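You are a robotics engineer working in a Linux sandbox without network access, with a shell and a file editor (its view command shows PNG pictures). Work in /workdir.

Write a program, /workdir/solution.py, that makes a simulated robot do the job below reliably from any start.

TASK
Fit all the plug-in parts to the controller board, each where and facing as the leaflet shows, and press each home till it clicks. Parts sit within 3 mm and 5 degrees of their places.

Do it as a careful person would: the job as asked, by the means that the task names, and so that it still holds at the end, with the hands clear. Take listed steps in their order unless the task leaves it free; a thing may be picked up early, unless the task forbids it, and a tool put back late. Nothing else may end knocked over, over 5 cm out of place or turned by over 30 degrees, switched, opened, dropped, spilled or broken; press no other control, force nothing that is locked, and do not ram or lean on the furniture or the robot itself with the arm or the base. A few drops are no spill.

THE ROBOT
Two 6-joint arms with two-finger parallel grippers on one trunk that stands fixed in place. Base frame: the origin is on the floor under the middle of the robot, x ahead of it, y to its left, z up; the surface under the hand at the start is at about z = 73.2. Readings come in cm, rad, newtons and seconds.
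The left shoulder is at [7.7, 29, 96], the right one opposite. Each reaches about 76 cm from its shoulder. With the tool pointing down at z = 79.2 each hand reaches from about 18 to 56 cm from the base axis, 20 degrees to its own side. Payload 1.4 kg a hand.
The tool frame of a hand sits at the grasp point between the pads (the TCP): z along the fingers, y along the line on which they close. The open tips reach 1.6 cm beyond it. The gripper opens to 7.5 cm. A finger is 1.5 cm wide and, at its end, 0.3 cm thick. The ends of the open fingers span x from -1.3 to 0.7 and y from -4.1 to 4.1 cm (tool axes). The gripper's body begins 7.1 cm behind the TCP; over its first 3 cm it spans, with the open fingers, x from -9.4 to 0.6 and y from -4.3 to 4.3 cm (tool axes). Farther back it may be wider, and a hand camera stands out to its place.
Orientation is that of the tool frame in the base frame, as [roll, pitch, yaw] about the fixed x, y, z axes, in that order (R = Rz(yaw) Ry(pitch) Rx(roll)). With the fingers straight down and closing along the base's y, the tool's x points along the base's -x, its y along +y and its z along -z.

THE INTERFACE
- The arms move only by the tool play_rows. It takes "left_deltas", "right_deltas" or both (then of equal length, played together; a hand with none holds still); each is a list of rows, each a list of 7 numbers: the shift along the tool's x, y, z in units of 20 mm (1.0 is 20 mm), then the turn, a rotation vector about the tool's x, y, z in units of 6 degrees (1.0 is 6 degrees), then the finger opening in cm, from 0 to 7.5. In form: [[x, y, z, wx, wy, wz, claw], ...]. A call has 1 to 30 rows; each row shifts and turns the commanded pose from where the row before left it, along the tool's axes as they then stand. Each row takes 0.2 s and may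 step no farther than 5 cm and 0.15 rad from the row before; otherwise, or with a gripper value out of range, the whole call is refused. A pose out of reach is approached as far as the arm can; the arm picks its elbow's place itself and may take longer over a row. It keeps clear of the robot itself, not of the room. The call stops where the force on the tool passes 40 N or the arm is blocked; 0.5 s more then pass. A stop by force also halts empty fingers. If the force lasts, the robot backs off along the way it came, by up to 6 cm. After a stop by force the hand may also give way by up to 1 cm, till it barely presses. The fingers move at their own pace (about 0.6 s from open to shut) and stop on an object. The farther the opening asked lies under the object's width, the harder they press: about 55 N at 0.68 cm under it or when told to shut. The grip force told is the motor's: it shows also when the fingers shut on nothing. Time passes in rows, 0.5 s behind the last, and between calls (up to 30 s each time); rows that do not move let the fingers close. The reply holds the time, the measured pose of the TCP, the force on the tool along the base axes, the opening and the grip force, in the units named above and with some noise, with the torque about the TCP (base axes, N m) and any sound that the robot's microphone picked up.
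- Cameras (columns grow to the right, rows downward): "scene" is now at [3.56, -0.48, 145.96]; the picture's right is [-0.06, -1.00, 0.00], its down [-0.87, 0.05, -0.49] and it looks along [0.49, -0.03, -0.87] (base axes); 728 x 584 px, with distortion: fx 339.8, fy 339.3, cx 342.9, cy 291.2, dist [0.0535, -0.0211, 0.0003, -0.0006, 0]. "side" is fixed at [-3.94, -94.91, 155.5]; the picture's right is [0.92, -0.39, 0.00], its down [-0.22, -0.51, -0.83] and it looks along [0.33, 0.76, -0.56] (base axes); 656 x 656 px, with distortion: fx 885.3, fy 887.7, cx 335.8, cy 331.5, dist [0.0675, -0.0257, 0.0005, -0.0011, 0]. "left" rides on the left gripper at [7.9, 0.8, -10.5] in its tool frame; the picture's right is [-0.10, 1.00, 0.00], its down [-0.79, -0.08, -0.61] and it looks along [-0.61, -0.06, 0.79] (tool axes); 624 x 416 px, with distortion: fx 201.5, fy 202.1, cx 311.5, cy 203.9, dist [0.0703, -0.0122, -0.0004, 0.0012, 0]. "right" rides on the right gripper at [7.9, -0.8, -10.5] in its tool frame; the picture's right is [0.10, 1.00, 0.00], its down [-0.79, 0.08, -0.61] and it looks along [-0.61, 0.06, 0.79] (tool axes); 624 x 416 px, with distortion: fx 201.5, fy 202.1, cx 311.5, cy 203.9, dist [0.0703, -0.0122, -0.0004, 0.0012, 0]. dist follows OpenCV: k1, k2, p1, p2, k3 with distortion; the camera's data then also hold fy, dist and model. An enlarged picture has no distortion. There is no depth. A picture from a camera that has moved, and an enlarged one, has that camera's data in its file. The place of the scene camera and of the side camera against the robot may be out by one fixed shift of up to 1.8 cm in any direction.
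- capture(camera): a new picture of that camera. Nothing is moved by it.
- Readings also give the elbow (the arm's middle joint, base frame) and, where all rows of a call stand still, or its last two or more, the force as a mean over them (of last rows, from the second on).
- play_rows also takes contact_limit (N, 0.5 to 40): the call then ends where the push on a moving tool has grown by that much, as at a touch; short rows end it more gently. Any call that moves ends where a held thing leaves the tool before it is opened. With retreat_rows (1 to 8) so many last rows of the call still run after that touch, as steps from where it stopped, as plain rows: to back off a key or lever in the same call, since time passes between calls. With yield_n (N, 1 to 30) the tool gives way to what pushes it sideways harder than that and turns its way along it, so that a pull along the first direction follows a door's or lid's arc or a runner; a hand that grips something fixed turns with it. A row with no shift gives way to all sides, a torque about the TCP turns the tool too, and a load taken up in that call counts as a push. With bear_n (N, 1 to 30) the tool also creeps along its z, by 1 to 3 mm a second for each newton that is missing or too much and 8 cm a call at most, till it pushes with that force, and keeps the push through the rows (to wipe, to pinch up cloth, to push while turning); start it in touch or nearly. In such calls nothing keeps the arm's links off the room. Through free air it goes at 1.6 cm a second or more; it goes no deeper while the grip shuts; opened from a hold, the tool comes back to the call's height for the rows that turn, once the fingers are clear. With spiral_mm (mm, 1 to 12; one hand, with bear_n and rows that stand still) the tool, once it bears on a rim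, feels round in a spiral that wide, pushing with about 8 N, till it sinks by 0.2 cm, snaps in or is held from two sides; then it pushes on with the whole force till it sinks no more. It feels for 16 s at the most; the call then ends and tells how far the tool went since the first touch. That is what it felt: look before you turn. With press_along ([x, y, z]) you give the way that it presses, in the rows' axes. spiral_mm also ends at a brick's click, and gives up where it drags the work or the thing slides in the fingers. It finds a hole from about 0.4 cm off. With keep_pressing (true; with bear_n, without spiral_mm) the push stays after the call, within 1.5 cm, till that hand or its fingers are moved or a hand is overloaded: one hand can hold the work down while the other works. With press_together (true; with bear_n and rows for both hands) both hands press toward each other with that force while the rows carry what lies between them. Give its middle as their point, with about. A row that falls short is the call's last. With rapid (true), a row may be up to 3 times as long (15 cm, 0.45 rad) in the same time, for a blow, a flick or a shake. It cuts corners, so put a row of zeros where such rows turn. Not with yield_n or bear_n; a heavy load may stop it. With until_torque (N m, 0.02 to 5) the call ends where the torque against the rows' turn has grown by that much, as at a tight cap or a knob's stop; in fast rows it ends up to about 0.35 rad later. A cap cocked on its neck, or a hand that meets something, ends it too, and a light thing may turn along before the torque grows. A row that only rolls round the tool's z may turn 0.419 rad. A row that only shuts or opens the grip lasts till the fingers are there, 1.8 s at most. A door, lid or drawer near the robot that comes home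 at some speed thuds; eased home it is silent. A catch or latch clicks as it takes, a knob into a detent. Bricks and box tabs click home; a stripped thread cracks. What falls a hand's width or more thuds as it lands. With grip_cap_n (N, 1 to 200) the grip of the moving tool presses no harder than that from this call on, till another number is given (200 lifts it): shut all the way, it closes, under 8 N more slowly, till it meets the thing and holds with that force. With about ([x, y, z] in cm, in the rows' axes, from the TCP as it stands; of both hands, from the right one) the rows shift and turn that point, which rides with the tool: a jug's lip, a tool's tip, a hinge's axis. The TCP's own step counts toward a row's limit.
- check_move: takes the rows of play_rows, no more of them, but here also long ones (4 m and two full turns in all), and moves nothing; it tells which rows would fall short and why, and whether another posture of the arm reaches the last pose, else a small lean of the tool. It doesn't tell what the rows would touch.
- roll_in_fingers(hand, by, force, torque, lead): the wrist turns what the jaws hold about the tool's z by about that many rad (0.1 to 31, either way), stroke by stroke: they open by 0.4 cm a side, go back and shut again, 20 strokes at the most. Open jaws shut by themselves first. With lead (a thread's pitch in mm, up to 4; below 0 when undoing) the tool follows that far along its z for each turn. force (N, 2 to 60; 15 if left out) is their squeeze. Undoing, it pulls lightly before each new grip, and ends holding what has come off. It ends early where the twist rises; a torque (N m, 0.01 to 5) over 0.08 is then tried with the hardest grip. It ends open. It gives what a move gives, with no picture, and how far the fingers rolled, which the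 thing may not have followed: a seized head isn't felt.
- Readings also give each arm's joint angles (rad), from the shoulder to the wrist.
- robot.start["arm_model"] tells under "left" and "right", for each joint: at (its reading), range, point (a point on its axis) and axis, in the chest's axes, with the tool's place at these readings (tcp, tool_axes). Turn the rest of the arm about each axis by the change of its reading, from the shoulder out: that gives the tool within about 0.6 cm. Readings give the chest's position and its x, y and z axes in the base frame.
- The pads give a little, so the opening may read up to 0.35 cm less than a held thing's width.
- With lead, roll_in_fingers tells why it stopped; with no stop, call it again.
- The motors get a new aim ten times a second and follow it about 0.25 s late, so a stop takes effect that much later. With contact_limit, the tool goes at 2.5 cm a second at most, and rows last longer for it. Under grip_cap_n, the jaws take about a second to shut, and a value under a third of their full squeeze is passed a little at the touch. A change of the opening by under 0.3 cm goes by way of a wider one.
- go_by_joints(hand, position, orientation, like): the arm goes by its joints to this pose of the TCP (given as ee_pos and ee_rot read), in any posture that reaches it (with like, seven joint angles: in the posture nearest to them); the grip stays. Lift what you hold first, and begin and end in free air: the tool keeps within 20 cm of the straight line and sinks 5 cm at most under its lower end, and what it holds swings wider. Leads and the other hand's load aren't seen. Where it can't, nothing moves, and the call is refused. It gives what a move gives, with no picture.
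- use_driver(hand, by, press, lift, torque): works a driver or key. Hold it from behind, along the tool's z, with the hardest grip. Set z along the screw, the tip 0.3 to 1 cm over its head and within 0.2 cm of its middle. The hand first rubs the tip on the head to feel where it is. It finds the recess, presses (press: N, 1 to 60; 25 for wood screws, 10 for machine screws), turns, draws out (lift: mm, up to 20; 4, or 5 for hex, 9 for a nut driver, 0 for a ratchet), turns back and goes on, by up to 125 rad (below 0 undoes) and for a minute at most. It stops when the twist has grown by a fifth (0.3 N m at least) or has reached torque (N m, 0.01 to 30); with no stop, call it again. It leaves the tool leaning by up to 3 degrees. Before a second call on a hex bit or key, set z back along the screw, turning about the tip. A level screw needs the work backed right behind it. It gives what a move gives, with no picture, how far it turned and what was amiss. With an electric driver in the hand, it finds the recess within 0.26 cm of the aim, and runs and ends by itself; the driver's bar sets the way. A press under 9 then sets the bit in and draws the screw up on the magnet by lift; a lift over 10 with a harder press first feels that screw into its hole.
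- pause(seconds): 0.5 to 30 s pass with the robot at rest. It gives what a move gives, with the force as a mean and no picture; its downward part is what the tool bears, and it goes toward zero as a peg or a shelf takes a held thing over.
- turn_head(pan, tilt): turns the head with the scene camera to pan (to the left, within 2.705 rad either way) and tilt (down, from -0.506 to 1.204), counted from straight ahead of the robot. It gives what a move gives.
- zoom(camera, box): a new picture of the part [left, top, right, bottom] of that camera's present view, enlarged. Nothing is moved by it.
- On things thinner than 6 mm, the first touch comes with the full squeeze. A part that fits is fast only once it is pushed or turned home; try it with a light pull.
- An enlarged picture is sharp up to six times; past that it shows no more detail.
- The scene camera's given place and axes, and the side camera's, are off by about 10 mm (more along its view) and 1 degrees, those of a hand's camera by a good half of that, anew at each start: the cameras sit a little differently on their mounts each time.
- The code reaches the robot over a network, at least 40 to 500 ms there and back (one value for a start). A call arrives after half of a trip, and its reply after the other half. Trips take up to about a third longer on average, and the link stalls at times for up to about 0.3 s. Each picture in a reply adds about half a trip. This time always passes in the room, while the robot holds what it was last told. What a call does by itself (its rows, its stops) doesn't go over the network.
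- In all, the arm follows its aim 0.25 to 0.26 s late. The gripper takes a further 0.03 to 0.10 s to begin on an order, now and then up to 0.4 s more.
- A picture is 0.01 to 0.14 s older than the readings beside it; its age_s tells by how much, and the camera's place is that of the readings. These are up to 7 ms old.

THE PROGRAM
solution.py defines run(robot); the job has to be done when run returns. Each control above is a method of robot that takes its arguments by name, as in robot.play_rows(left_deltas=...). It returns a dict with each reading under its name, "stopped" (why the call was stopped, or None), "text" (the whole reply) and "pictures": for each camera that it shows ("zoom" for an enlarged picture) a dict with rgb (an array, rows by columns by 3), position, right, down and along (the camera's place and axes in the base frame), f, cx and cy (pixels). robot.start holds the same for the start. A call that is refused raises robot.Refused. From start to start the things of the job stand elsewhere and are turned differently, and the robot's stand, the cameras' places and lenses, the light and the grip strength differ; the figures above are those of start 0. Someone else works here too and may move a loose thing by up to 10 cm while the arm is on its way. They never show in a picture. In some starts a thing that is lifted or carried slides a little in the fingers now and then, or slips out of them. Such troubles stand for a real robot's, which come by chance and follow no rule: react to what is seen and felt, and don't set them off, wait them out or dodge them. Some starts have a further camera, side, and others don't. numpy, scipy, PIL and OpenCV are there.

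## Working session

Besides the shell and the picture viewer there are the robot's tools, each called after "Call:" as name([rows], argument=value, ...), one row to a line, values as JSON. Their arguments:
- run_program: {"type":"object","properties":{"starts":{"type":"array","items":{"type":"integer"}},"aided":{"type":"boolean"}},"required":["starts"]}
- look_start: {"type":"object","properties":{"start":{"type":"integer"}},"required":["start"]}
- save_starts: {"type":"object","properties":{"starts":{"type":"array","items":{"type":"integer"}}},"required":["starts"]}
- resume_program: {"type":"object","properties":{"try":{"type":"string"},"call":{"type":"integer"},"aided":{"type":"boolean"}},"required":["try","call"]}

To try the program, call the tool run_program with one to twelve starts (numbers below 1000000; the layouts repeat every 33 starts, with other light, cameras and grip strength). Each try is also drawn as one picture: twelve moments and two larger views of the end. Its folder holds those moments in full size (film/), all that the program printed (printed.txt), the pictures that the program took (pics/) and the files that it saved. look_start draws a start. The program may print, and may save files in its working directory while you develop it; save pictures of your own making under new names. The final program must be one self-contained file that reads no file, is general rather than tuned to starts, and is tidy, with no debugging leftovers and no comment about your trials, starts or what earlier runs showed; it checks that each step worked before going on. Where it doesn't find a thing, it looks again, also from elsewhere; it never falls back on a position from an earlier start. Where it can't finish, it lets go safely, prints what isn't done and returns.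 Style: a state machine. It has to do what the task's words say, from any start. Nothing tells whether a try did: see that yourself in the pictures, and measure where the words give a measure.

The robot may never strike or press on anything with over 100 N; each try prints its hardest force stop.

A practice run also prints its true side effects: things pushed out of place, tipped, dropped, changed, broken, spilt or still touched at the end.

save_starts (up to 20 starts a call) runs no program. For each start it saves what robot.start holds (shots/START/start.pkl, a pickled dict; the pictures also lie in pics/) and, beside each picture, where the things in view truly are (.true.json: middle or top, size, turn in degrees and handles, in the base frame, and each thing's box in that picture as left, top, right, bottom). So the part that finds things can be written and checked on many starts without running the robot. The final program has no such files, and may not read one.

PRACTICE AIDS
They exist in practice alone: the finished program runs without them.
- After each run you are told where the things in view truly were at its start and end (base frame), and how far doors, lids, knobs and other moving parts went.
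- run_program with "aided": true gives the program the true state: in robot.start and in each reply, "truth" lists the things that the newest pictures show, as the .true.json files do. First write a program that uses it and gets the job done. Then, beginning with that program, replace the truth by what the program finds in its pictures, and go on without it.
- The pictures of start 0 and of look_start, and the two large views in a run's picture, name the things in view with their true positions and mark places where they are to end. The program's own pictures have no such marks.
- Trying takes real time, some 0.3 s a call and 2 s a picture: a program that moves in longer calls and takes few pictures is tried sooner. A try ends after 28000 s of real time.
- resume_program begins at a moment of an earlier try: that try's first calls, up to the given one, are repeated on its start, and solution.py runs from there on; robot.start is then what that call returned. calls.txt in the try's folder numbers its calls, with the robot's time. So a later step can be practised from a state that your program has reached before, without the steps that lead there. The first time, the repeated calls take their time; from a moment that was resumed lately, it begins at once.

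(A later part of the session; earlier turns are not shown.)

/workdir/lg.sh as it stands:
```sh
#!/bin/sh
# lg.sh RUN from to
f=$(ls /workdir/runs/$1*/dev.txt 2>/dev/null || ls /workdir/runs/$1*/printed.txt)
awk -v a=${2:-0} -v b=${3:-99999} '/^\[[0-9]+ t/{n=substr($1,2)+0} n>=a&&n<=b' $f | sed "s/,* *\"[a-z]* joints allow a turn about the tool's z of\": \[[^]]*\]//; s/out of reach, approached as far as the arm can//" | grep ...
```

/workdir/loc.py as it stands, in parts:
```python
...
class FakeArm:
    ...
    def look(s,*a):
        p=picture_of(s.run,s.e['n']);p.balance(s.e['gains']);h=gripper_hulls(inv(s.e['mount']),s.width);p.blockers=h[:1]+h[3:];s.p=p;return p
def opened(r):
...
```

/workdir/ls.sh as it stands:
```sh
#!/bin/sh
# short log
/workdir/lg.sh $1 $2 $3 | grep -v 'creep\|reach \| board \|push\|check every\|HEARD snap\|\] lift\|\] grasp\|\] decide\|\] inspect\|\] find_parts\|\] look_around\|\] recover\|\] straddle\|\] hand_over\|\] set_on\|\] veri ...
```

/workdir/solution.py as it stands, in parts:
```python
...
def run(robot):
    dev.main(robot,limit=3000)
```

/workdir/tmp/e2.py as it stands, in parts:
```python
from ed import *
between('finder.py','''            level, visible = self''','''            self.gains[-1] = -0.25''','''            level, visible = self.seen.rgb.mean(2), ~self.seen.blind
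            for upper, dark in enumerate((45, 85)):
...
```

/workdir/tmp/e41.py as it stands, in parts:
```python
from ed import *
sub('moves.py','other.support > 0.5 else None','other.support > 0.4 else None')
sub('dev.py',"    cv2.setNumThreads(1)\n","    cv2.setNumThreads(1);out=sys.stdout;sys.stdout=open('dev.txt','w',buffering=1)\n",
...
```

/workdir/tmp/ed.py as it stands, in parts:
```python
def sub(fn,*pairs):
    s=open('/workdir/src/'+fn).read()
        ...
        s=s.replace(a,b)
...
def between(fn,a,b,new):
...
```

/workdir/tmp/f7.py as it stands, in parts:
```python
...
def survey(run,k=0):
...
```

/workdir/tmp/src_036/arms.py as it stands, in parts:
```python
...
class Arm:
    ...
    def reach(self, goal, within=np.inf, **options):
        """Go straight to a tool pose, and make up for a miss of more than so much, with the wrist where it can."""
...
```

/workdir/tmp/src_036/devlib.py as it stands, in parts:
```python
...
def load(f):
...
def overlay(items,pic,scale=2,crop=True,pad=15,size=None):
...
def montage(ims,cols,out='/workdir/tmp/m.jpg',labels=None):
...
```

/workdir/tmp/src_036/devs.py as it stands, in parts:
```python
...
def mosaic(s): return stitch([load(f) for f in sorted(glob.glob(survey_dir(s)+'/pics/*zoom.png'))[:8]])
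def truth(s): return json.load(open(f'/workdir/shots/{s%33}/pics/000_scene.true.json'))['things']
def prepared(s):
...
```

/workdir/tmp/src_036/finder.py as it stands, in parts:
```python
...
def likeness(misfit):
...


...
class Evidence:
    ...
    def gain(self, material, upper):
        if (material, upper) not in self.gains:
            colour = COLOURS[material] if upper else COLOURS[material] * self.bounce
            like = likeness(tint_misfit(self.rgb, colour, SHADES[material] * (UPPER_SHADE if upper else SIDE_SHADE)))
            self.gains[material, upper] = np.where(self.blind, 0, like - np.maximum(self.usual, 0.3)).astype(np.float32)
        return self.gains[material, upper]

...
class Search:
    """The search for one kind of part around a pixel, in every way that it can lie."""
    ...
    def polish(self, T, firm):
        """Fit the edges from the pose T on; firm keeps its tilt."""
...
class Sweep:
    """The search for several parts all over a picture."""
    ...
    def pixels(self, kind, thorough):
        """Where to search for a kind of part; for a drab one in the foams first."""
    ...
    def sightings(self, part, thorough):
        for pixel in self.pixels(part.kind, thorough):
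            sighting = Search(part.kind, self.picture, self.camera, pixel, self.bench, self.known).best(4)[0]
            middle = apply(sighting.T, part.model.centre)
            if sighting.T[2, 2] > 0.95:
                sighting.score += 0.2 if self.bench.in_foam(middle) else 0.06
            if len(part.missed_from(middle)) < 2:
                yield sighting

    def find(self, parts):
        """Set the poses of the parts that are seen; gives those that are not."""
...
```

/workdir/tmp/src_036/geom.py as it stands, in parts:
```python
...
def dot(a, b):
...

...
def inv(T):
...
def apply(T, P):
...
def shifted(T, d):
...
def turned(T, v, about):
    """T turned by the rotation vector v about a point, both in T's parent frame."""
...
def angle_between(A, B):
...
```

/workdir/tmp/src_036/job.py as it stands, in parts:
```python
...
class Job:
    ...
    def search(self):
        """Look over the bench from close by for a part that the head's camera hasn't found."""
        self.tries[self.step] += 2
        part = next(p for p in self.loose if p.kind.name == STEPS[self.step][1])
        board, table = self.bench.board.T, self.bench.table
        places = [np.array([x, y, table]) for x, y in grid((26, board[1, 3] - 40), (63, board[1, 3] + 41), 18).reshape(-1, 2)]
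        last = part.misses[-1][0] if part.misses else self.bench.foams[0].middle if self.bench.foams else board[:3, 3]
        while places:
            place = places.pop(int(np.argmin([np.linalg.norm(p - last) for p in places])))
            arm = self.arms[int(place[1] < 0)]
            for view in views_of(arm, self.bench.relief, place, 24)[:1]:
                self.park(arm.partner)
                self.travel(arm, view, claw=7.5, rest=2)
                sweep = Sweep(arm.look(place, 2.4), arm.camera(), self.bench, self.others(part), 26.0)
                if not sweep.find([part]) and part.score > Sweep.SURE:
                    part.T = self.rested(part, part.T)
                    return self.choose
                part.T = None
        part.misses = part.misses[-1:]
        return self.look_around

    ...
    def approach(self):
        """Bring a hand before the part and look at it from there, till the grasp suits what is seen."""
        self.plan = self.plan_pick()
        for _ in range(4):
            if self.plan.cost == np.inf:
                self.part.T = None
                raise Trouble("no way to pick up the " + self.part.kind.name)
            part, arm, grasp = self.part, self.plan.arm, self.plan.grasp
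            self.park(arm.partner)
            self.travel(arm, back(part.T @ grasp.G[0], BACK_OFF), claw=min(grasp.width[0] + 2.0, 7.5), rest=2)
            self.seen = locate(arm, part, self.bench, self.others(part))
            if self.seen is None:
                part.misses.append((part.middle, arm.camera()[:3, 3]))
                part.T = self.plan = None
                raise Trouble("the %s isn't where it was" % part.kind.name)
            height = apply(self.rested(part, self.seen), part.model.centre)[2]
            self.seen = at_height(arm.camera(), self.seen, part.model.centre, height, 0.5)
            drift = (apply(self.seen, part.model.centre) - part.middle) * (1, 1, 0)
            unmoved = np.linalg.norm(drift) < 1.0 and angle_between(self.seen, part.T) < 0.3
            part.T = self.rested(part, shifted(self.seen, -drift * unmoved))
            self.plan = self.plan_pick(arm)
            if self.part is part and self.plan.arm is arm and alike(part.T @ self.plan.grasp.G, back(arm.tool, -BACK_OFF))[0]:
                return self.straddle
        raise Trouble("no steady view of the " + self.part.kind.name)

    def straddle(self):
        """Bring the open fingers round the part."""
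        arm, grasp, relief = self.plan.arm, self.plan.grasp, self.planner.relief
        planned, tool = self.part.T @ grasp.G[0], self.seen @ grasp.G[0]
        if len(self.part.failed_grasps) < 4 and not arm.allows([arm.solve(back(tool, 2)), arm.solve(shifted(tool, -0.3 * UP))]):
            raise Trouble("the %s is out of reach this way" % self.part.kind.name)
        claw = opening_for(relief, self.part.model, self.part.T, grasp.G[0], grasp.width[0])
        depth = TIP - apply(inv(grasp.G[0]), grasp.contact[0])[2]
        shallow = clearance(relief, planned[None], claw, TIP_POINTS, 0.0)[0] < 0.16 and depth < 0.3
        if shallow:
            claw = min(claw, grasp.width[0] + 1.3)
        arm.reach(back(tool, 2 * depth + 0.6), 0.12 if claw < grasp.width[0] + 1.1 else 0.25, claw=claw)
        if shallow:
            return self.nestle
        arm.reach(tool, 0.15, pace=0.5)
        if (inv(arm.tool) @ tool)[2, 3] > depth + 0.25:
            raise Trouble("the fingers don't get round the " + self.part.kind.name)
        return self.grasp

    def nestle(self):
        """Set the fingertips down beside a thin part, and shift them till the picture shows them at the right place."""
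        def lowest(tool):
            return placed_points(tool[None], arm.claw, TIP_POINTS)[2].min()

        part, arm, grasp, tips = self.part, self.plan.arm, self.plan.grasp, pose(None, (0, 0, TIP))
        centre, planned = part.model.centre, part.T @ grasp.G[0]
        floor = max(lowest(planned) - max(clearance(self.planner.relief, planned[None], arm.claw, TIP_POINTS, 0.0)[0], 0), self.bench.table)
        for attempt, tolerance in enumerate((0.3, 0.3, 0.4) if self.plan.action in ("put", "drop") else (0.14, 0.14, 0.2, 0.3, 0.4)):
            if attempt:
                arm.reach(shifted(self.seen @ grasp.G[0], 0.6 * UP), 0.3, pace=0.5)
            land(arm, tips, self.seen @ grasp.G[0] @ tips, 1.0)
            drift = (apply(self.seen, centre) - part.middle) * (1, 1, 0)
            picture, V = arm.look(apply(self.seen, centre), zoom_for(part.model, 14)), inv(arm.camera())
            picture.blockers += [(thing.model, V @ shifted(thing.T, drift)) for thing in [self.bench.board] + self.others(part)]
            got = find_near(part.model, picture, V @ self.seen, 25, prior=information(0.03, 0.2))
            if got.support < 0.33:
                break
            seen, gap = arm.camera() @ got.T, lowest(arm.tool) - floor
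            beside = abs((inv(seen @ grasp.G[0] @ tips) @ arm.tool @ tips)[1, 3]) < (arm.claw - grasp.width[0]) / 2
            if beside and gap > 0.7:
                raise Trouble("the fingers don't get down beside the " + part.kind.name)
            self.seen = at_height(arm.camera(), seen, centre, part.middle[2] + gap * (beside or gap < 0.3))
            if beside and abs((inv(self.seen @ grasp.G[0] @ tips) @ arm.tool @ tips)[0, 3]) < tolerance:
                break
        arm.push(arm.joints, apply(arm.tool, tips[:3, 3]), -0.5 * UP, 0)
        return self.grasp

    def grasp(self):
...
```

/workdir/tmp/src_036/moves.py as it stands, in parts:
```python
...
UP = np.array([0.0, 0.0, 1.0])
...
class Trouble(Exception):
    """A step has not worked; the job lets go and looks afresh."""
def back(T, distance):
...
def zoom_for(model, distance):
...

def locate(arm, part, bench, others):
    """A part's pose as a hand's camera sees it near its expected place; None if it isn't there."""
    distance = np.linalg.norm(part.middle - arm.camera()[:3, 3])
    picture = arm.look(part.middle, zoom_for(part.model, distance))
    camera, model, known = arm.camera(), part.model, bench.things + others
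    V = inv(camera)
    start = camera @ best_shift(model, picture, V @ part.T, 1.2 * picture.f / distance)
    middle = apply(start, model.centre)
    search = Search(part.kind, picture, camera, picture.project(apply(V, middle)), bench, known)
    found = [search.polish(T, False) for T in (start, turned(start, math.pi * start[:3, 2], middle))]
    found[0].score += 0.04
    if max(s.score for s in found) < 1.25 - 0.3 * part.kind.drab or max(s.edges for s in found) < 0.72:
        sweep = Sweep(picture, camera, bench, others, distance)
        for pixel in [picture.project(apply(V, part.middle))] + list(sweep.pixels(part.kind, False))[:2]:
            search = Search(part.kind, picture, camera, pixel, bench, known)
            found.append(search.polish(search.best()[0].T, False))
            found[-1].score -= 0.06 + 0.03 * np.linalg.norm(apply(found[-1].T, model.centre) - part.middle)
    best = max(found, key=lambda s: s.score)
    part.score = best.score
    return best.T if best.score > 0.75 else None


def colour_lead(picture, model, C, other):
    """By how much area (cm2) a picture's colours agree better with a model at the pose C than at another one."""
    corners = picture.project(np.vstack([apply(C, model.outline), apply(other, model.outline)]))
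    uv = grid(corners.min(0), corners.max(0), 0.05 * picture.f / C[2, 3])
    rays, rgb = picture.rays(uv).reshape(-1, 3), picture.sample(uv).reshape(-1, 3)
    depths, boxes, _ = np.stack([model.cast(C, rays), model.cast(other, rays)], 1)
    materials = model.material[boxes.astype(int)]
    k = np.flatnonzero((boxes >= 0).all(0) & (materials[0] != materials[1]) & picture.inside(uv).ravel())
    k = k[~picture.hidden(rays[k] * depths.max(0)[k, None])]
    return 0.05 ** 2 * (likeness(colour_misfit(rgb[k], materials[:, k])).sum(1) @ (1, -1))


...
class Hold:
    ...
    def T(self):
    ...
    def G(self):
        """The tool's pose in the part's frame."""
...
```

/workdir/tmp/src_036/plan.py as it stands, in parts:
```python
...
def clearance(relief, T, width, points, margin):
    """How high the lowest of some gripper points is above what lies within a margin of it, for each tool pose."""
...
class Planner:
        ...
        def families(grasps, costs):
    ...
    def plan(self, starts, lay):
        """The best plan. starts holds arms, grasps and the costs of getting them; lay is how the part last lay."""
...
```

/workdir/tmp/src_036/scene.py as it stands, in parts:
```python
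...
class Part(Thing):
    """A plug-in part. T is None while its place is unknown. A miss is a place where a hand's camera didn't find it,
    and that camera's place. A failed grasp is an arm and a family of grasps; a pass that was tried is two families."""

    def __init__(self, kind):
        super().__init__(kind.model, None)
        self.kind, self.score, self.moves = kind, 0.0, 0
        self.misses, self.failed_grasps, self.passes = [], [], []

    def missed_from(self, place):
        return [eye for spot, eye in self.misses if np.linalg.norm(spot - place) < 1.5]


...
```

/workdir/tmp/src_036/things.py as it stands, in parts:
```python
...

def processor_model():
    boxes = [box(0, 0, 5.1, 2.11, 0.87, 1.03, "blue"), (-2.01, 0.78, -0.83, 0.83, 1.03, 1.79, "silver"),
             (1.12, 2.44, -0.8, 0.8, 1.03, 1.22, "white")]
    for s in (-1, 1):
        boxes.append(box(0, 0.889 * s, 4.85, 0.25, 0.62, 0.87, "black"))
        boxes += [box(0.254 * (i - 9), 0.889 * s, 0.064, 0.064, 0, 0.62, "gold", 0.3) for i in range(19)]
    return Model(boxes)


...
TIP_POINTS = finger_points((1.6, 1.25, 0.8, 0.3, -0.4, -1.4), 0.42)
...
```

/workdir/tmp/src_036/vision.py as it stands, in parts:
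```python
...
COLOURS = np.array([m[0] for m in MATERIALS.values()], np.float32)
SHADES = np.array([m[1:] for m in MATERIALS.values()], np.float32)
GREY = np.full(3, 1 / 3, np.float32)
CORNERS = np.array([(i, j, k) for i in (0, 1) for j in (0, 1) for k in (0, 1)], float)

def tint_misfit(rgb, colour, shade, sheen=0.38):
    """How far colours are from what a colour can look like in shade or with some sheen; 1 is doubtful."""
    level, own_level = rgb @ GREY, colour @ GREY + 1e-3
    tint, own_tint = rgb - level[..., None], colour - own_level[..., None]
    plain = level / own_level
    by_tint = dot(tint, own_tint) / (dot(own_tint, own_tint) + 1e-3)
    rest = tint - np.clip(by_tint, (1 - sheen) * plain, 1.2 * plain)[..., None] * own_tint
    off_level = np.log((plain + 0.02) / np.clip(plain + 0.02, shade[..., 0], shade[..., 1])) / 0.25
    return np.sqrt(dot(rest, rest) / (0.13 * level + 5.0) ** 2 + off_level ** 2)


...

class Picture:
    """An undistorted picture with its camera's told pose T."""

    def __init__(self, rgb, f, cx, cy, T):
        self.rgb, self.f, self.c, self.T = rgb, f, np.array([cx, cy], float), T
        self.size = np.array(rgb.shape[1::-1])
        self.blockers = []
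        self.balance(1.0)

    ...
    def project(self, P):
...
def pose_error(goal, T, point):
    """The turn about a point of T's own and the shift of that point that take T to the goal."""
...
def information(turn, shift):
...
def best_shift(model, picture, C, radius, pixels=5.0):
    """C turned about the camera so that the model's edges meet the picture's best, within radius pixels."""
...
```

View /workdir/tmp/m.jpg

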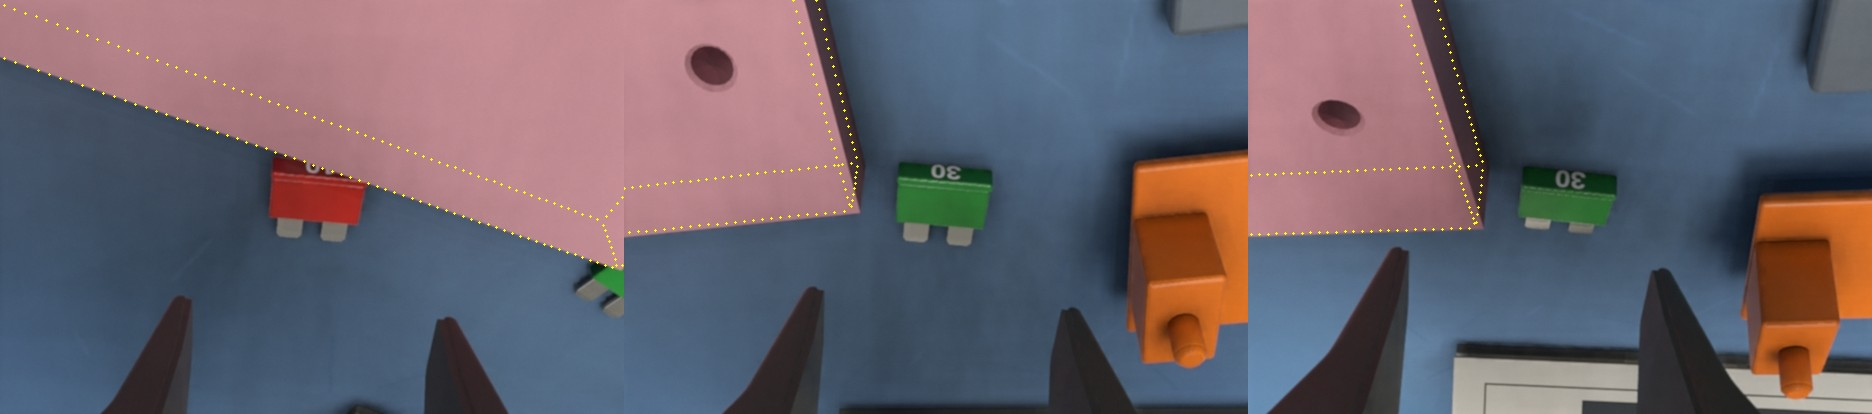

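```bash
cd /workdir; cat tmp/ed.py; ls -d runs/03[0-6]_* | tr '\n' ' '; cat > tmp/f8.py <<'E'
"""f8.py RUN...: first survey -> found parts against the truth"""
import sys,time;sys.path.insert(0,'/workdir/tmp');sys.path.insert(0,'/workdir')
from f7 import *
for r in sys.argv[1:]:
    try: run,L,log=opened(os.path.basename(r))
    except Exception: continue
    p,C=survey(run);b=L['bench'];cam=b.board.T@inv(C);s=int(run.split('start')[-1]);t0=time.time()
    tr=json.load(open(f'/workdir/shots/{s%33}/pics/000_scene.true.json'))['things']
    parts=[Part(KINDS[k]) for _,k,_ in STEPS];Sweep(p,cam,b,[],85.0).find(parts);out=[]
    word={'driver':'driver','processor':'processor','relay':'relay','card':'card','plug':'plug','fuse':'fuse','bridge':'bridge'}
    for q in parts:
        c=[np.array(t['centre']) for t in tr if q.kind.name.split()[-1] in t['name']]
        d=min([np.linalg.norm((q.middle-x)[:2]) for x in c]+[99]) if q.T is not None else None
        out.append('--' if d is None else '%.2f'%q.score+('' if d<1.6 else '(%.0f!)'%d))
    print(run[-11:],*out,'%.0fs'%(time.time()-t0),flush=True)
E
R=$(ls -d runs/03[2-6]_*); (python tmp/f8.py $(echo "$R" | awk 'NR%2') > tmp/o1.txt & python tmp/f8.py $(echo "$R" | awk 'NR%2==0') > tmp/o2.txt; wait); sort tmp/o1.txt tmp/o2.txt > tmp/base.txt; cat tmp/base.txt
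```

```text
def sub(fn,*pairs):
    s=open('/workdir/src/'+fn).read()
    for a,b in zip(pairs[::2],pairs[1::2]):
        assert s.count(a)==1,(fn,s.count(a),a)
        s=s.replace(a,b)
    open('/workdir/src/'+fn,'w').write(s)
def between(fn,a,b,new):
    s=open('/workdir/src/'+fn).read()
    assert s.count(a)==1,(fn,s.count(a),a)
    i=s.index(a);j=s.index(b,i) if b else len(s)
    open('/workdir/src/'+fn,'w').write(s[:i]+new+s[j:])
runs/030_start27 runs/031_start16 runs/032_start27 runs/033_start37 runs/033_start42 runs/033_start46 runs/034_start27 runs/035_start33 runs/035_start34 runs/035_start35 runs/035_start38 runs/035_start41 runs/035_start42 runs/035_start44 runs/035_start47 runs/036_start51 runs/036_start57 runs/036_start66 runs/036_start67 runs/036_start68 runs/036_start71 runs/036_start74 runs/036_start80 032_start27 1.26 1.13(2!) 1.36(2!) 1.28(2!) 1.52 1.49 1.27(2!) 1.66(2!) 1.37(2!) 1.52 1.55(2!) 1.75 1.35 9s
033_start37 1.12 1.45 1.06 1.22 1.19 1.68 1.30 1.47 1.49 1.40 1.81 1.29 1.36 17s
033_start42 1.25 1.25 1.01 1.19 1.29 1.70 1.34 1.49 1.62 1.62 1.79 1.79 1.50 14s
033_start46 1.11 1.22 1.16 1.18 1.09 1.44 1.39 1.43 1.40 1.29 1.60 1.67 1.17 13s
035_start33 1.19 1.24 1.14 1.12 1.35 1.53 1.43 1.52 1.45 1.45 1.68 1.67 1.56 8s
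035_start34 1.24 1.15 1.23 1.27 1.33 1.74 1.42 1.75 1.54 1.59 1.89 1.97 1.58 8s
035_start35 1.31 1.23 1.17 1.23 1.13 1.51 1.36 1.47 1.35 1.57 0.76 1.70 1.25 10s
035_start38 1.13(2!) 1.15 1.07 1.20(2!) 1.52 1.51(2!) 1.29 1.56 1.50(2!) 1.47(2!) 1.76(3!) 1.43(2!) 1.57(2!) 15s
035_start41 1.25 1.19 1.23 1.12 1.47 1.62 1.39 1.54 1.19 1.50 1.81 1.89 1.62 8s
035_start42 1.26 1.25 1.01 1.20 1.29 1.70 1.38 1.49 1.63 1.62 1.79 1.79 1.53 11s
035_start44 1.24 1.18 1.15 1.04 1.27 1.48 1.31 1.43(2!) 1.41 1.53 1.50 0.78(2!) 1.43 21s
035_start47 1.11 1.37 1.33 1.08 1.15 1.89 1.29 1.47 1.54 1.29 1.50 1.74 1.33 9s
036_start51 1.20 1.20 1.17 1.25 1.08 1.49 1.37 1.46 1.73 1.28 1.63 1.65 1.65 16s
036_start57 1.27 1.16 1.23 1.10 1.56 1.44 1.31 1.62 1.53 1.43 1.77 1.33 1.50 7s
036_start66 1.26 1.23 1.26 1.17 1.39 1.54 1.42 1.54 1.43 1.38 1.68 1.63 1.49 10s
036_start67 1.14 1.08 1.04 1.19 1.31 1.71 1.38 1.69 1.51 1.36 1.80 1.91 1.53 10s
036_start68 1.33 1.25 1.20 1.23 1.14 1.51 1.29 1.52 1.35 1.60 1.00(23!) 1.56 1.28 10s
036_start71 1.11 1.16(2!) 1.09 1.21 1.47 1.51(2!) 1.27 1.58 1.53(2!) 1.49(2!) 1.76(3!) 1.39(2!) 1.64(2!) 12s
036_start74 1.23 1.27 1.18 1.16 1.50 1.61 1.44 1.58 1.49 1.52 1.81 1.89 1.62 7s
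036_start80 1.37 1.34 1.11 1.13 1.14 1.91 1.27 1.53 1.65 1.38 1.71 1.80 1.57 9s
```

```bash
cd /workdir; cat > tmp/e50.py <<'E'
exec(open('tmp/ed.py').read())
between('vision.py','def tint_misfit','class Picture','''def tint_misfit(rgb, colour, shade, sheen=0.38, glare=False):
    """How far colours are from what a colour can look like in shade, with some sheen or in a lamp's glare; 1 is doubtful."""
    level, own_level = rgb @ GREY, colour @ GREY + 1e-3
    tint, own_tint = rgb - level[..., None], colour - own_level[..., None]
    plain = level / own_level + 0.02
    lit = np.where(glare, np.minimum(plain, 1), plain)
    by_tint = dot(tint, own_tint) / (dot(own_tint, own_tint) + 1e-3)
    rest = tint - np.clip(by_tint, (1 - sheen) * lit, 1.2 * plain)[..., None] * own_tint
    off_level = np.log(lit / np.clip(lit, shade[..., 0], shade[..., 1])) / 0.25 + np.minimum(plain - lit, 0.5)
    return np.sqrt(dot(rest, rest) / (0.13 * level + 5.0) ** 2 + off_level ** 2)


def colour_misfit(rgb, material):
    return tint_misfit(rgb, COLOURS[material], SHADES[material], glare=GLOSSY[material])


''')
sub('vision.py','GREY = np.full','GLOSSY = np.ptp(COLOURS, axis=1) > 75\nGREY = np.full')
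sub('finder.py','''            self.gains[material, upper] = np.where''','''            if upper and GLOSSY[material]:
                like = np.maximum(like, (1 - self.usual) * likeness(colour_misfit(self.rgb, material)))
            self.gains[material, upper] = np.where''')
E
python tmp/e50.py; grep -n "colour_misfit\|tint_misfit" src/scene.py src/arms.py src/things.py src/job.py; R=$(ls -d runs/03[2-6]_*); (python tmp/f8.py $(echo "$R" | awk 'NR%2') > tmp/o1.txt & python tmp/f8.py $(echo "$R" | awk 'NR%2==0') > tmp/o2.txt; wait); sort tmp/o1.txt tmp/o2.txt | sed 's/([23]!)//g'; python loc.py 036_start68 106 145 270 369 33 | grep driver
```

```text
032_start27 1.26 1.12 1.36 1.29 1.55 1.48 1.28 1.66 1.36 1.54 1.56 1.76 1.36 8s
033_start37 1.12 1.44 1.06 1.29 1.22 1.66 1.30 1.47 1.48 1.42 1.83 1.30 1.37 12s
033_start42 1.26 1.25 1.07 1.19 1.28 1.69 1.34 1.49 1.61 1.65 1.80 1.80 1.52 9s
033_start46 1.13 1.22 1.15 1.18 1.10 1.43 1.42 1.44 1.39 1.31 1.61 1.73 1.16 9s
035_start33 1.18 1.24 1.14 1.12 1.35 1.52 1.45 1.52 1.46 1.47 1.69 1.68 1.57 8s
035_start34 1.24 1.16 1.24 1.27 1.35 1.74 1.44 1.75 1.53 1.60 1.91 1.97 1.66 7s
035_start35 1.30 1.22 1.17 1.24 1.13 1.51 1.38 1.47 1.34 1.57 1.53 1.71 1.27 7s
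035_start38 1.13 1.09 1.14 1.19 1.55 1.50 1.31 1.56 1.50 1.49 1.76 1.43 1.59 9s
035_start41 1.24 1.20 1.23 1.12 1.48 1.61 1.42 1.54 1.35 1.52 1.82 1.90 1.65 7s
035_start42 1.27 1.25 1.07 1.19 1.29 1.68 1.39 1.49 1.62 1.65 1.80 1.81 1.52 11s
035_start44 1.17 1.26 1.08 1.05 1.30 1.50 1.33 1.42 1.40 1.55 1.54 0.80 1.45 12s
035_start47 1.11 1.39 1.32 1.10 1.15 1.88 1.31 1.48 1.60 1.31 1.52 1.74 1.36 10s
036_start51 1.20 1.19 1.17 1.24 1.09 1.48 1.41 1.46 1.73 1.29 1.64 1.66 1.61 10s
036_start57 1.26 1.16 1.24 1.15 1.54 1.44 1.32 1.62 1.53 1.45 1.78 1.29 1.51 9s
036_start66 1.26 1.24 1.26 1.17 1.39 1.53 1.45 1.54 1.44 1.39 1.71 1.66 1.51 10s
036_start67 1.17 1.08 1.05 1.19 1.29 1.70 1.40 1.69 1.50 1.37 1.84 1.91 1.55 12s
036_start68 1.32 1.24 1.19 1.24 1.11 1.50 1.31 1.52 1.35 1.61 1.37 1.66 1.29 10s
036_start71 1.11 1.15 1.09 1.21 1.55 1.51 1.28 1.58 1.52 1.51 1.76 1.41 1.65 6s
036_start74 1.22 1.28 1.18 1.16 1.50 1.61 1.45 1.58 1.49 1.53 1.83 1.89 1.64 8s
036_start80 1.36 1.34 1.13 1.13 1.14 1.91 1.28 1.53 1.67 1.40 1.71 1.81 1.58 9s
106 blue driver 0.78 [ 0.01 -0.01  0.   -0.29 -0.07 -0.24]
145 blue driver 1.03 [-0.04  0.14  0.01  0.17 -0.02 -0.26]
270 blue driver 1.03 [-0.04  0.02 -0.    0.08 -0.13 -0.09]
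369 blue driver 1.07 [-0.05  0.03 -0.    0.07 -0.07 -0.08]
33 blue driver 0.97 [-0.01 -0.01 -0.   -0.43 -0.16  0.48]
```

```bash
cd /workdir; cat > tmp/l2.py <<'E'
import sys;sys.path.insert(0,'/workdir')
from loc import *
run,L,log=opened(sys.argv[1]);ims=[]
for n in map(int,sys.argv[2:]):
    e=log[n];part=Part(KINDS[e['kind']]);part.T=e['T'];arm=FakeArm(run,e);p=arm.look();cam=e['camera'];m=part.model
    start=cam@best_shift(m,p,inv(cam)@part.T,1.2*p.f/17);mid=apply(start,m.centre)
    rest=max(part.kind.rests,key=lambda r:r[2]@start[2,:3]);sn=turned(start,np.cross(start[:3,:3]@rest[2],UP),mid)
    sn=cam@best_shift(m,p,inv(cam)@sn,1.2*p.f/17)
    print('start tilt',np.degrees(angle_between(sn,start)).round(1))
    ims.append(overlay([],p,size=400,pad=40) if 0 else overlay([(m,inv(cam)@sn)],p,size=400,pad=30))
    for tilt in (0.2,0.03,0.008):
        got=fit(m,[(p,cam)],sn,(5,3.5,2.5,2,2),(sn,information((tilt,tilt,.5),(2,2,.3))),3.0)
        print(tilt,'%.2f'%got.support,np.degrees(pose_error(got.T,sn,m.centre)[:3]).round(1),pose_error(got.T,sn,m.centre)[3:]);ims.append(overlay([(m,inv(cam)@got.T)],p,size=400,pad=30))
montage(ims,4)
E
python tmp/l2.py 036_start68 145 106
```

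```text
start tilt 14.2
0.2 0.60 [-0.2  0.2 -0.9] [ 0.04 -0.01 -0.24]
0.03 0.61 [-0.2  0.2 -0.9] [ 0.05 -0.01 -0.24]
0.008 0.60 [-0.   0.  -0.8] [ 0.05 -0.01 -0.25]
start tilt 1.2
0.2 0.56 [ 1.4 -1.9  0.1] [ 0.04  0.   -0.2 ]
0.03 0.56 [ 1.1 -1.8  0. ] [ 0.04  0.   -0.24]
0.008 0.63 [ 0.  -0.  -0.1] [-0.   -0.01 -0.2 ]
```

View /workdir/tmp/m.jpg

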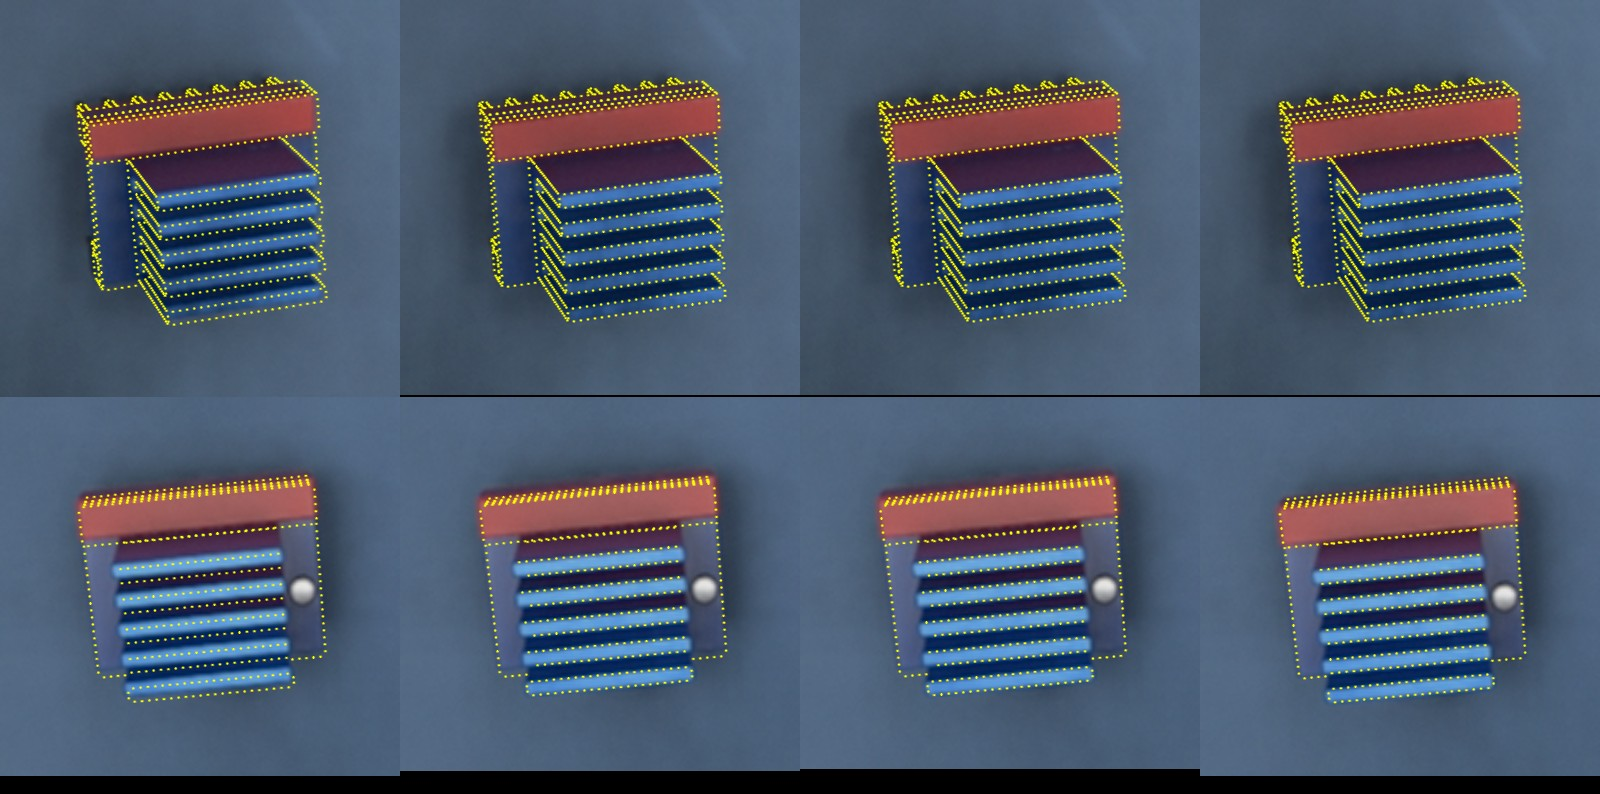

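```bash
cd /workdir; cat > tmp/e51.py <<'E'
exec(open('tmp/ed.py').read())
between('moves.py','def locate(','def colour_lead','''def levelled(kind, T):
    """The pose T turned about the part's middle toward the nearest way of resting."""
    up = max((rest[2] for rest in kind.rests), key=lambda up: up @ T[2, :3])
    return turned(T, np.cross(T[:3, :3] @ up, UP), apply(T, kind.model.centre))


def locate(arm, part, bench, others):
    """A part's pose as a hand's camera sees it near its expected place; None if it isn't there."""
    def rating(sighting):
        return sighting.score + 0.08 * (angle_between(sighting.T, levelled(part.kind, sighting.T)) < 0.06)

    distance = np.linalg.norm(part.middle - arm.camera()[:3, 3])
    picture = arm.look(part.middle, zoom_for(part.model, distance))
    camera, model, known = arm.camera(), part.model, bench.things + others
    V = inv(camera)
    starts = [camera @ best_shift(model, picture, V @ T, 1.2 * picture.f / distance) for T in (part.T, levelled(part.kind, part.T))]
    search = Search(part.kind, picture, camera, picture.project(apply(V @ starts[0], model.centre)), bench, known)
    kept = max(search.polish(starts[0], False), search.polish(starts[1], True), key=rating)
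    found = [kept, search.polish(turned(kept.T, math.pi * kept.T[:3, 2], apply(kept.T, model.centre)), False)]
    kept.score += 0.04
    if max(s.score for s in found) < 1.25 - 0.3 * part.kind.drab or max(s.edges for s in found) < 0.72:
        sweep = Sweep(picture, camera, bench, others, distance)
        for pixel in [picture.project(apply(V, part.middle))] + list(sweep.pixels(part.kind, False))[:2]:
            search = Search(part.kind, picture, camera, pixel, bench, known)
            found.append(search.polish(search.best()[0].T, False))
            found[-1].score -= 0.06 + 0.03 * np.linalg.norm(apply(found[-1].T, model.centre) - part.middle)
    best = max(found, key=rating)
    part.score = rating(best)
    return best.T if part.score > 0.78 else None


''')
sub('scene.py','self.kind, self.score, self.moves = kind, 0.0, 0','self.kind, self.score, self.moves, self.patience = kind, 0.0, 0, 2',
'''and that camera's place. A failed grasp is an arm and a family of grasps; a pass that was tried is two families."""''',
'''and that camera's place; after as many as its patience allows, that place is left out of searches.
    A failed grasp is an arm and a family of grasps; a pass that was tried is two families."""''')
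sub('finder.py','len(part.missed_from(middle)) < 2','len(part.missed_from(middle)) < part.patience')
sub('job.py','        part.misses = part.misses[-1:]\n','        part.patience += 2\n',
'''                self.part.T = None
                raise Trouble("no way to pick up''','''                self.part.misses.append((self.part.middle, self.part.middle + UP))
                self.part.T = None
                raise Trouble("no way to pick up''',
'''        arm.reach(back(tool, 2 * depth + 0.6), 0.12 if claw < grasp.width[0] + 1.1 else 0.25, claw=claw)
''','''        self.come_down(back(tool, 2 * depth + 0.6), 0.12 if claw < grasp.width[0] + 1.1 else 0.25, claw)
''',
'''    def nestle(self):''','''    def come_down(self, tool, within, claw):
        """Reach a pose beside the part; from straight above where the fingers could land on something close by."""
        on_map = self.part.T @ inv(self.seen) @ tool
        rise = 0.4 - clearance(self.planner.relief, on_map[None], claw, TIP_POINTS, 1.3)[0]
        if rise > 0.5:
            self.plan.arm.reach(shifted(tool, min(rise, 2.5) * UP), 0.12, claw=claw)
        self.plan.arm.reach(tool, within, claw=claw, pace=0.6 if rise > 0.5 else 1.0)

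    def nestle(self):''',
'''                arm.reach(shifted(self.seen @ grasp.G[0], 0.6 * UP), 0.3, pace=0.5)
''','''                self.come_down(shifted(self.seen @ grasp.G[0], 0.6 * UP), 0.3, arm.claw)
''')
E
python tmp/e51.py; grep -n "TIP_POINTS\b" src/geom.py src/things.py | head; python loc.py 036_start68 106 145 270 369 33 | grep driver;  grep -n "fingers missed\|TROUBLE" runs/036_start{51,66,67,71,74}/dev.txt | grep -v "real " | cut -c1-120
```

```text
src/things.py:239:TIP_POINTS = finger_points((1.6, 1.25, 0.8, 0.3, -0.4, -1.4), 0.42)
106 blue driver 0.86 [ 0.01 -0.01  0.   -0.29 -0.07 -0.24]
145 blue driver 1.15 [-0.1   0.23 -0.02  0.09  0.02 -0.08]
270 blue driver 1.11 [-0.04  0.02 -0.    0.08 -0.13 -0.09]
369 blue driver 1.07 [-0.05  0.03 -0.    0.07 -0.07 -0.08]
33 blue driver 1.05 [-0.01 -0.01 -0.   -0.43 -0.16  0.48]
runs/036_start51/dev.txt:509:TROUBLE the red fuse isn't where it was
runs/036_start51/dev.txt:517:TROUBLE the red fuse isn't where it was
runs/036_start51/dev.txt:556:TROUBLE the red fuse isn't where it was
runs/036_start51/dev.txt:585:TROUBLE the fingers missed the red fuse
runs/036_start66/dev.txt:114:TROUBLE the fingers have slipped off the blue driver
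runs/036_start67/dev.txt:117:TROUBLE the blue driver isn't where it was
runs/036_start71/dev.txt:715:TROUBLE the fingers missed the green fuse
runs/036_start74/dev.txt:43:TROUBLE the fingers have slipped off the purple driver
runs/036_start74/dev.txt:77:TROUBLE the fingers don't get round the purple driver
runs/036_start74/dev.txt:671:TROUBLE the green fuse isn't where it was
```

```bash
cd /workdir; ./ls.sh 036_start51 436 700 | grep -v extra | cut -c1-140 | head -70; sed -n 205,248p src/things.py
```

```text
[438 t695] press grey plug
 #446 home 0.80 [ 0.3 0.2 -0.1] [ 0.01 0.09 -0. ]
Fitted the grey plug (FAN).
[446 t705] approach red fuse
 plan 8.5 l ?+90- tip[0.32, 0.13, 0.91] drop [25. -3. 73.]
 #450 locate 1.14 [ -6.1 -22.3 2.3] [-0.3 -0.12 0.02]
 plan 18.7 r x+75- tip[0.0, 0.02, 1.12] put [25. -3. 73.]
 #453 locate 0.68 None
TROUBLE the red fuse isn't where it was
[465 t746] approach red fuse
 plan 8.5 l ?+90- tip[0.32, 0.13, 0.91] drop [25. -3. 73.]
 #468 locate 0.59 None
TROUBLE the red fuse isn't where it was
[480 t779] search red fuse
[505 t860] approach red fuse
 plan 18.2 r y+0- tip[2.15, 0.0, 3.58] pass > y-165+ tip[0.18, 0.0, 3.23] gap 0.97 4.3 [31. 2. 86.]
 #507 locate 1.66 [ 0.1 -0.9 0.4] [-0.42 0.08 0.19]
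 plan 18.2 r y+0- tip[2.15, 0.0, 3.58] pass > y-165+ tip[0.18, 0.0, 3.23] gap 0.97 4.3 [31. 2. 86.]
 #514 hold 0.88 w3.90 [0. 0.2 0.1] [ 0.14 -0.02 -0.1 ]
 next 17.4 r y+0- tip[2.03, -0.02, 3.35] pass > y-165+ tip[0.18, 0.0, 3.23] gap 0.72 4.1 [31. 2. 86.]
[514 t885] meet bridge
 #517 hold 0.58 w3.90 [ 0. -0.3 0.2] [-0.15 -0.02 0.15]
[519 t900] take bridge
 #520 passed 0.81 [ 2.1 -0.5 0.1] [-0.42 -0.54 0.4 ]
 #523 passed 0.81 [-0.7 0.6 0.1] [-0.01 0.02 -0.01]
 #533 hold 0.86 w4.31 [ 0.4 -1.5 -0.2] [-0.02 -0.02 -0.01]
 next 14.0 l y-165+ tip[0.26, 0.02, 3.42] put [24. 6. 77.]
[533 t920] put_down bridge
[539 t935] approach red fuse
 plan 1.1 r y+0- tip[0.11, 0.0, 1.21] fit
 #542 locate -0.52 None
TROUBLE the red fuse isn't where it was
[554 t952] search red fuse
[591 t1052] approach red fuse
 plan 10.2 l ?+90- tip[-0.32, -0.13, 0.91] drop [23. -9. 73.]
 #594 locate 1.15 [ -6.4 -22.2 2.8] [-0.3 -0.13 0.02]
 plan 18.8 r x-75- tip[0.0, -0.02, 0.87] pass > y+30- tip[-0.05, 0.0, 1.7] gap 0.28 2.6 [37. -0. 85.]
 #597 JUMP [-0. 0. 0. -1. -1. 0.]
 #598 locate 1.50 [-0.9 -2.2 -0.6] [ 0.32 0.48 -0.13]
 plan 19.0 r x-60- tip[0.0, 0.11, 1.02] put [52. -5. 73.]
[601 t1090] nestle red fuse
 #610 near 0.77 dz 0.17
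 tip [1.16 0.76 1.41] slid [-0.02 0.06 -0.07]
 #615 near 0.14 dz 0.22
 #617 shut 0.00 1.4
TROUBLE the fingers missed the red fuse
[629 t1118] approach red fuse
 plan 11.7 r x-90- tip[0.0, -0.16, 0.49] pass > y+30- tip[-0.37, 0.0, 1.48] gap 0.46 3.4 [37. -0. 85.]
 #631 locate 1.61 [-1.1 -2.9 -0.7] [ 0.02 0.22 -0.21]
 plan 12.7 r x-90- tip[0.0, -0.16, 0.72] pass > y+30- tip[-0.37, 0.0, 1.48] gap 0.39 3.2 [37. -0. 85.]
[634 t1137] nestle red fuse
 #643 near 0.90 dz 0.23
 tip [-0.08 -0.11 0.52] slid [ 0.12 -0.11 0.35]
 #650 near 0.78 dz 0.18
 tip [0.51 0.7 0.81] slid [-0.02 0.02 -0.05]
 #662 near 0.90 dz 0.25
 tip [ 0.12 -0.12 0.49] slid [ 0.12 -0.1 0.32]
 #672 near 0.77 dz 0.16
 tip [0.59 0.69 0.62] slid [-0.02 0.01 -0.05]
 #681 near 0.86 dz -0.48
 tip [ 0.1 -0.15 0.54] slid [ 0.13 -0.1 0.32]
 #683 shut 1.77 12.4
 #685 hold 0.83 w1.77 [ 0.2 0.5 -0.1] [-0.19 -0.01 0.12]
 next 7.7 r x-90- tip[-0.01, -0.08, 0.75] pass > y+30- tip[-0.37, 0.0, 1.48] gap 0.39 3.2 [37. -0. 85.]
[685 t1194] meet red fuse
 #687 hold 0.83 w1.77 [-0.1 0.2 -0.2] [-0.07 0.01 0.09]
[689 t1206] take red fuse
 #690 passed 0.67 [0.6 0.8 0.1] [ 0.22 -0.19 -0.05]
 #695 passed 0.57 [-0.1 0.2 -0. ] [-0.03 0.05 -0.02]
            gap = np.maximum(gap, a * x + b * y + c * z - level)
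        return gap


def finger_hulls(side):
    corners = [[(x, side * y, z) for x in (x0, x1) for y in (0, thick)] for z, x0, x1, thick in FINGER]
    return [Hull(sum(corners[:3], []), 0.04), Hull(sum(corners[2:4], []), 0.1), Hull(sum(corners[3:], []), 0.1)]


def finger_section(z):
    """A finger's least and greatest x and its thickness at z."""
    table = np.array(FINGER)[::-1]
    return [np.interp(z, table[:, 0], table[:, k]) for k in (1, 2, 3)]


def finger_points(levels, spacing):
    """Points on both fingers, as x, y, z and the side (-1 or 1) to which they move with the opening."""
    points = []
    for z in levels:
        x0, x1, thick = finger_section(z)
        points += [(x, side * y, z, side) for x in np.linspace(x0, x1, int((x1 - x0) / spacing) + 2)
                   for y in (0, thick) for side in (-1, 1)]
    return np.array(points, np.float32)


def ring(x, z, radius):
    return np.array([(x + radius * math.cos(a), radius * math.sin(a), z) for a in np.arange(8) * math.pi / 4])


FINGER_HULLS = {side: finger_hulls(side) for side in (-1, 1)}
PALM = np.array([(x, y, z) for x in np.linspace(-9.4, 0.7, 7) for y in np.linspace(-4.5, 4.5, 6) for z in (-5.7, -8.5)])
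WRIST = np.vstack([ring(-4.4, -12, 2.9), ring(-4.4, -16.5, 4.5), ring(-4.4, -21, 4.5)])
CAMERA_BLOCK = np.vstack([(6.7, -2.2, -13.2) + CORNERS * (3.0, 4.4, 3.2), [(3.5, -1.5, -9.5), (3.5, 1.5, -9.5)]])
BODY_HULLS = [Hull(points, 0.1) for points in (PALM, WRIST, CAMERA_BLOCK)]
TIP_POINTS = finger_points((1.6, 1.25, 0.8, 0.3, -0.4, -1.4), 0.42)
BODY_POINTS = np.vstack([finger_points((-2.4, -3.5, -4.6), 1.6),
                         np.pad(np.vstack([PALM, WRIST, CAMERA_BLOCK]), ((0, 0), (0, 1)))]).astype(np.float32)
CAMERA_PLACE = np.array([7.9, 0.0, -10.5])


def gripper_hulls(T, width):
    """The hulls of a gripper at a pose, each with its own pose."""
    return [(hull, T) for hull in BODY_HULLS] + [(hull, T @ pose(None, (0, side * width / 2, 0)))
                                                 for side in (-1, 1) for hull in FINGER_HULLS[side]]
```

```bash
cd /workdir; python view.py 036_start51 m.jpg 420 4 450 453 468 w542 594 598 610 650; python loc.py 036_start51 450 453 468 542 594 | grep fuse; python loc.py 036_start67 109 | grep driver;  python loc.py 036_start74 670 | grep fuse; cp tmp/m.jpg tmp/m1.jpg; python view.py 036_start51 m.jpg 420 4 450 453 468 w542 594 598 610 650; ./lg.sh 036_start51 425 446 | grep -v extra | cut -c1-120
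```

```text
450 red fuse 1.20 [-0.11 -0.39  0.04 -0.3  -0.12  0.02]
453 red fuse 1.19 [ 0.09  0.02  0.04  0.36  0.03 -0.35]
468 red fuse 1.05 [-0.11 -0.39  0.04 -0.28 -0.13  0.05]
542 red fuse -0.47 None
594 red fuse 1.21 [-0.11 -0.39  0.05 -0.3  -0.13  0.02]
109 blue driver 0.78 None
670 green fuse 0.40 None
[426 t676 r597] hand_over grey plug
[430 t684 r604] inspect grey plug
   #431 hold 0.65 w1.42 [ 0.5 -0.4  0.1] [ 0.02 -0.04  0.02]
[431 t684 r605] decide grey plug
   next 1.2 r y+15+ tip[-0.3, 0.05, 1.51] fit
[431 t684 r605] align grey plug
   #433 hold 0.65 w1.42 [ 0.1  0.5 -0.1] [-0.    0.   -0.01]
   #433 board 0.50 [ 0.2 -0.2  0.3] [-0.1   0.03  0.02]
      off [0.28 0.35 1.81] [0.1 0.1 0.2] F [1. 0. 2.] e -0.06 
[433 t689 r610] set_on grey plug
   reach 1 calls [-0.11 -0.03  0.1 ]
   creep True 1
   #438 hold 0.65 w1.42 [0.2 1.2 0.3] [-0.   -0.    0.02]
   #438 board 0.50 [-0.  -0.2  0.1] [0.06 0.11 0.05]
      TOUCH 0.82 [-0.09 -0.01  0.01] [-0.3  1.7 -0.1] F [-1.  1.  5.] e -0.02 
[438 t695 r615] press grey plug
   push -14.0 [2. 2. 8.] z 79.24 
   push -19.0 [ 0.  1. 12.] z 79.07 
   push -24.0 [ 0.  4. 14.] z 78.99 
   #442 play_rows STOP None HEARD snap
   push -1.0 [-1. -1.  0.] z 78.74 snap
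[445 t705 r623] verify grey plug
   #446 board 0.53 [-0.   0.1 -0.2] [ 0.07 -0.15 -0.03]
   #446 home 0.80 [ 0.3  0.2 -0.1] [ 0.01  0.09 -0.  ]
Fitted the grey plug (FAN).
[446 t705 r625] approach red fuse
   plan 8.5 l ?+90- tip[0.32, 0.13, 0.91] drop [25. -3. 73.]
   #450 locate 1.14 [ -6.1 -22.3   2.3] [-0.3  -0.12  0.02]
   plan 18.7 r x+75- tip[0.0, 0.02, 1.12] put [25. -3. 73.]
   #453 locate 0.68 None
TROUBLE the red fuse isn't where it was
```

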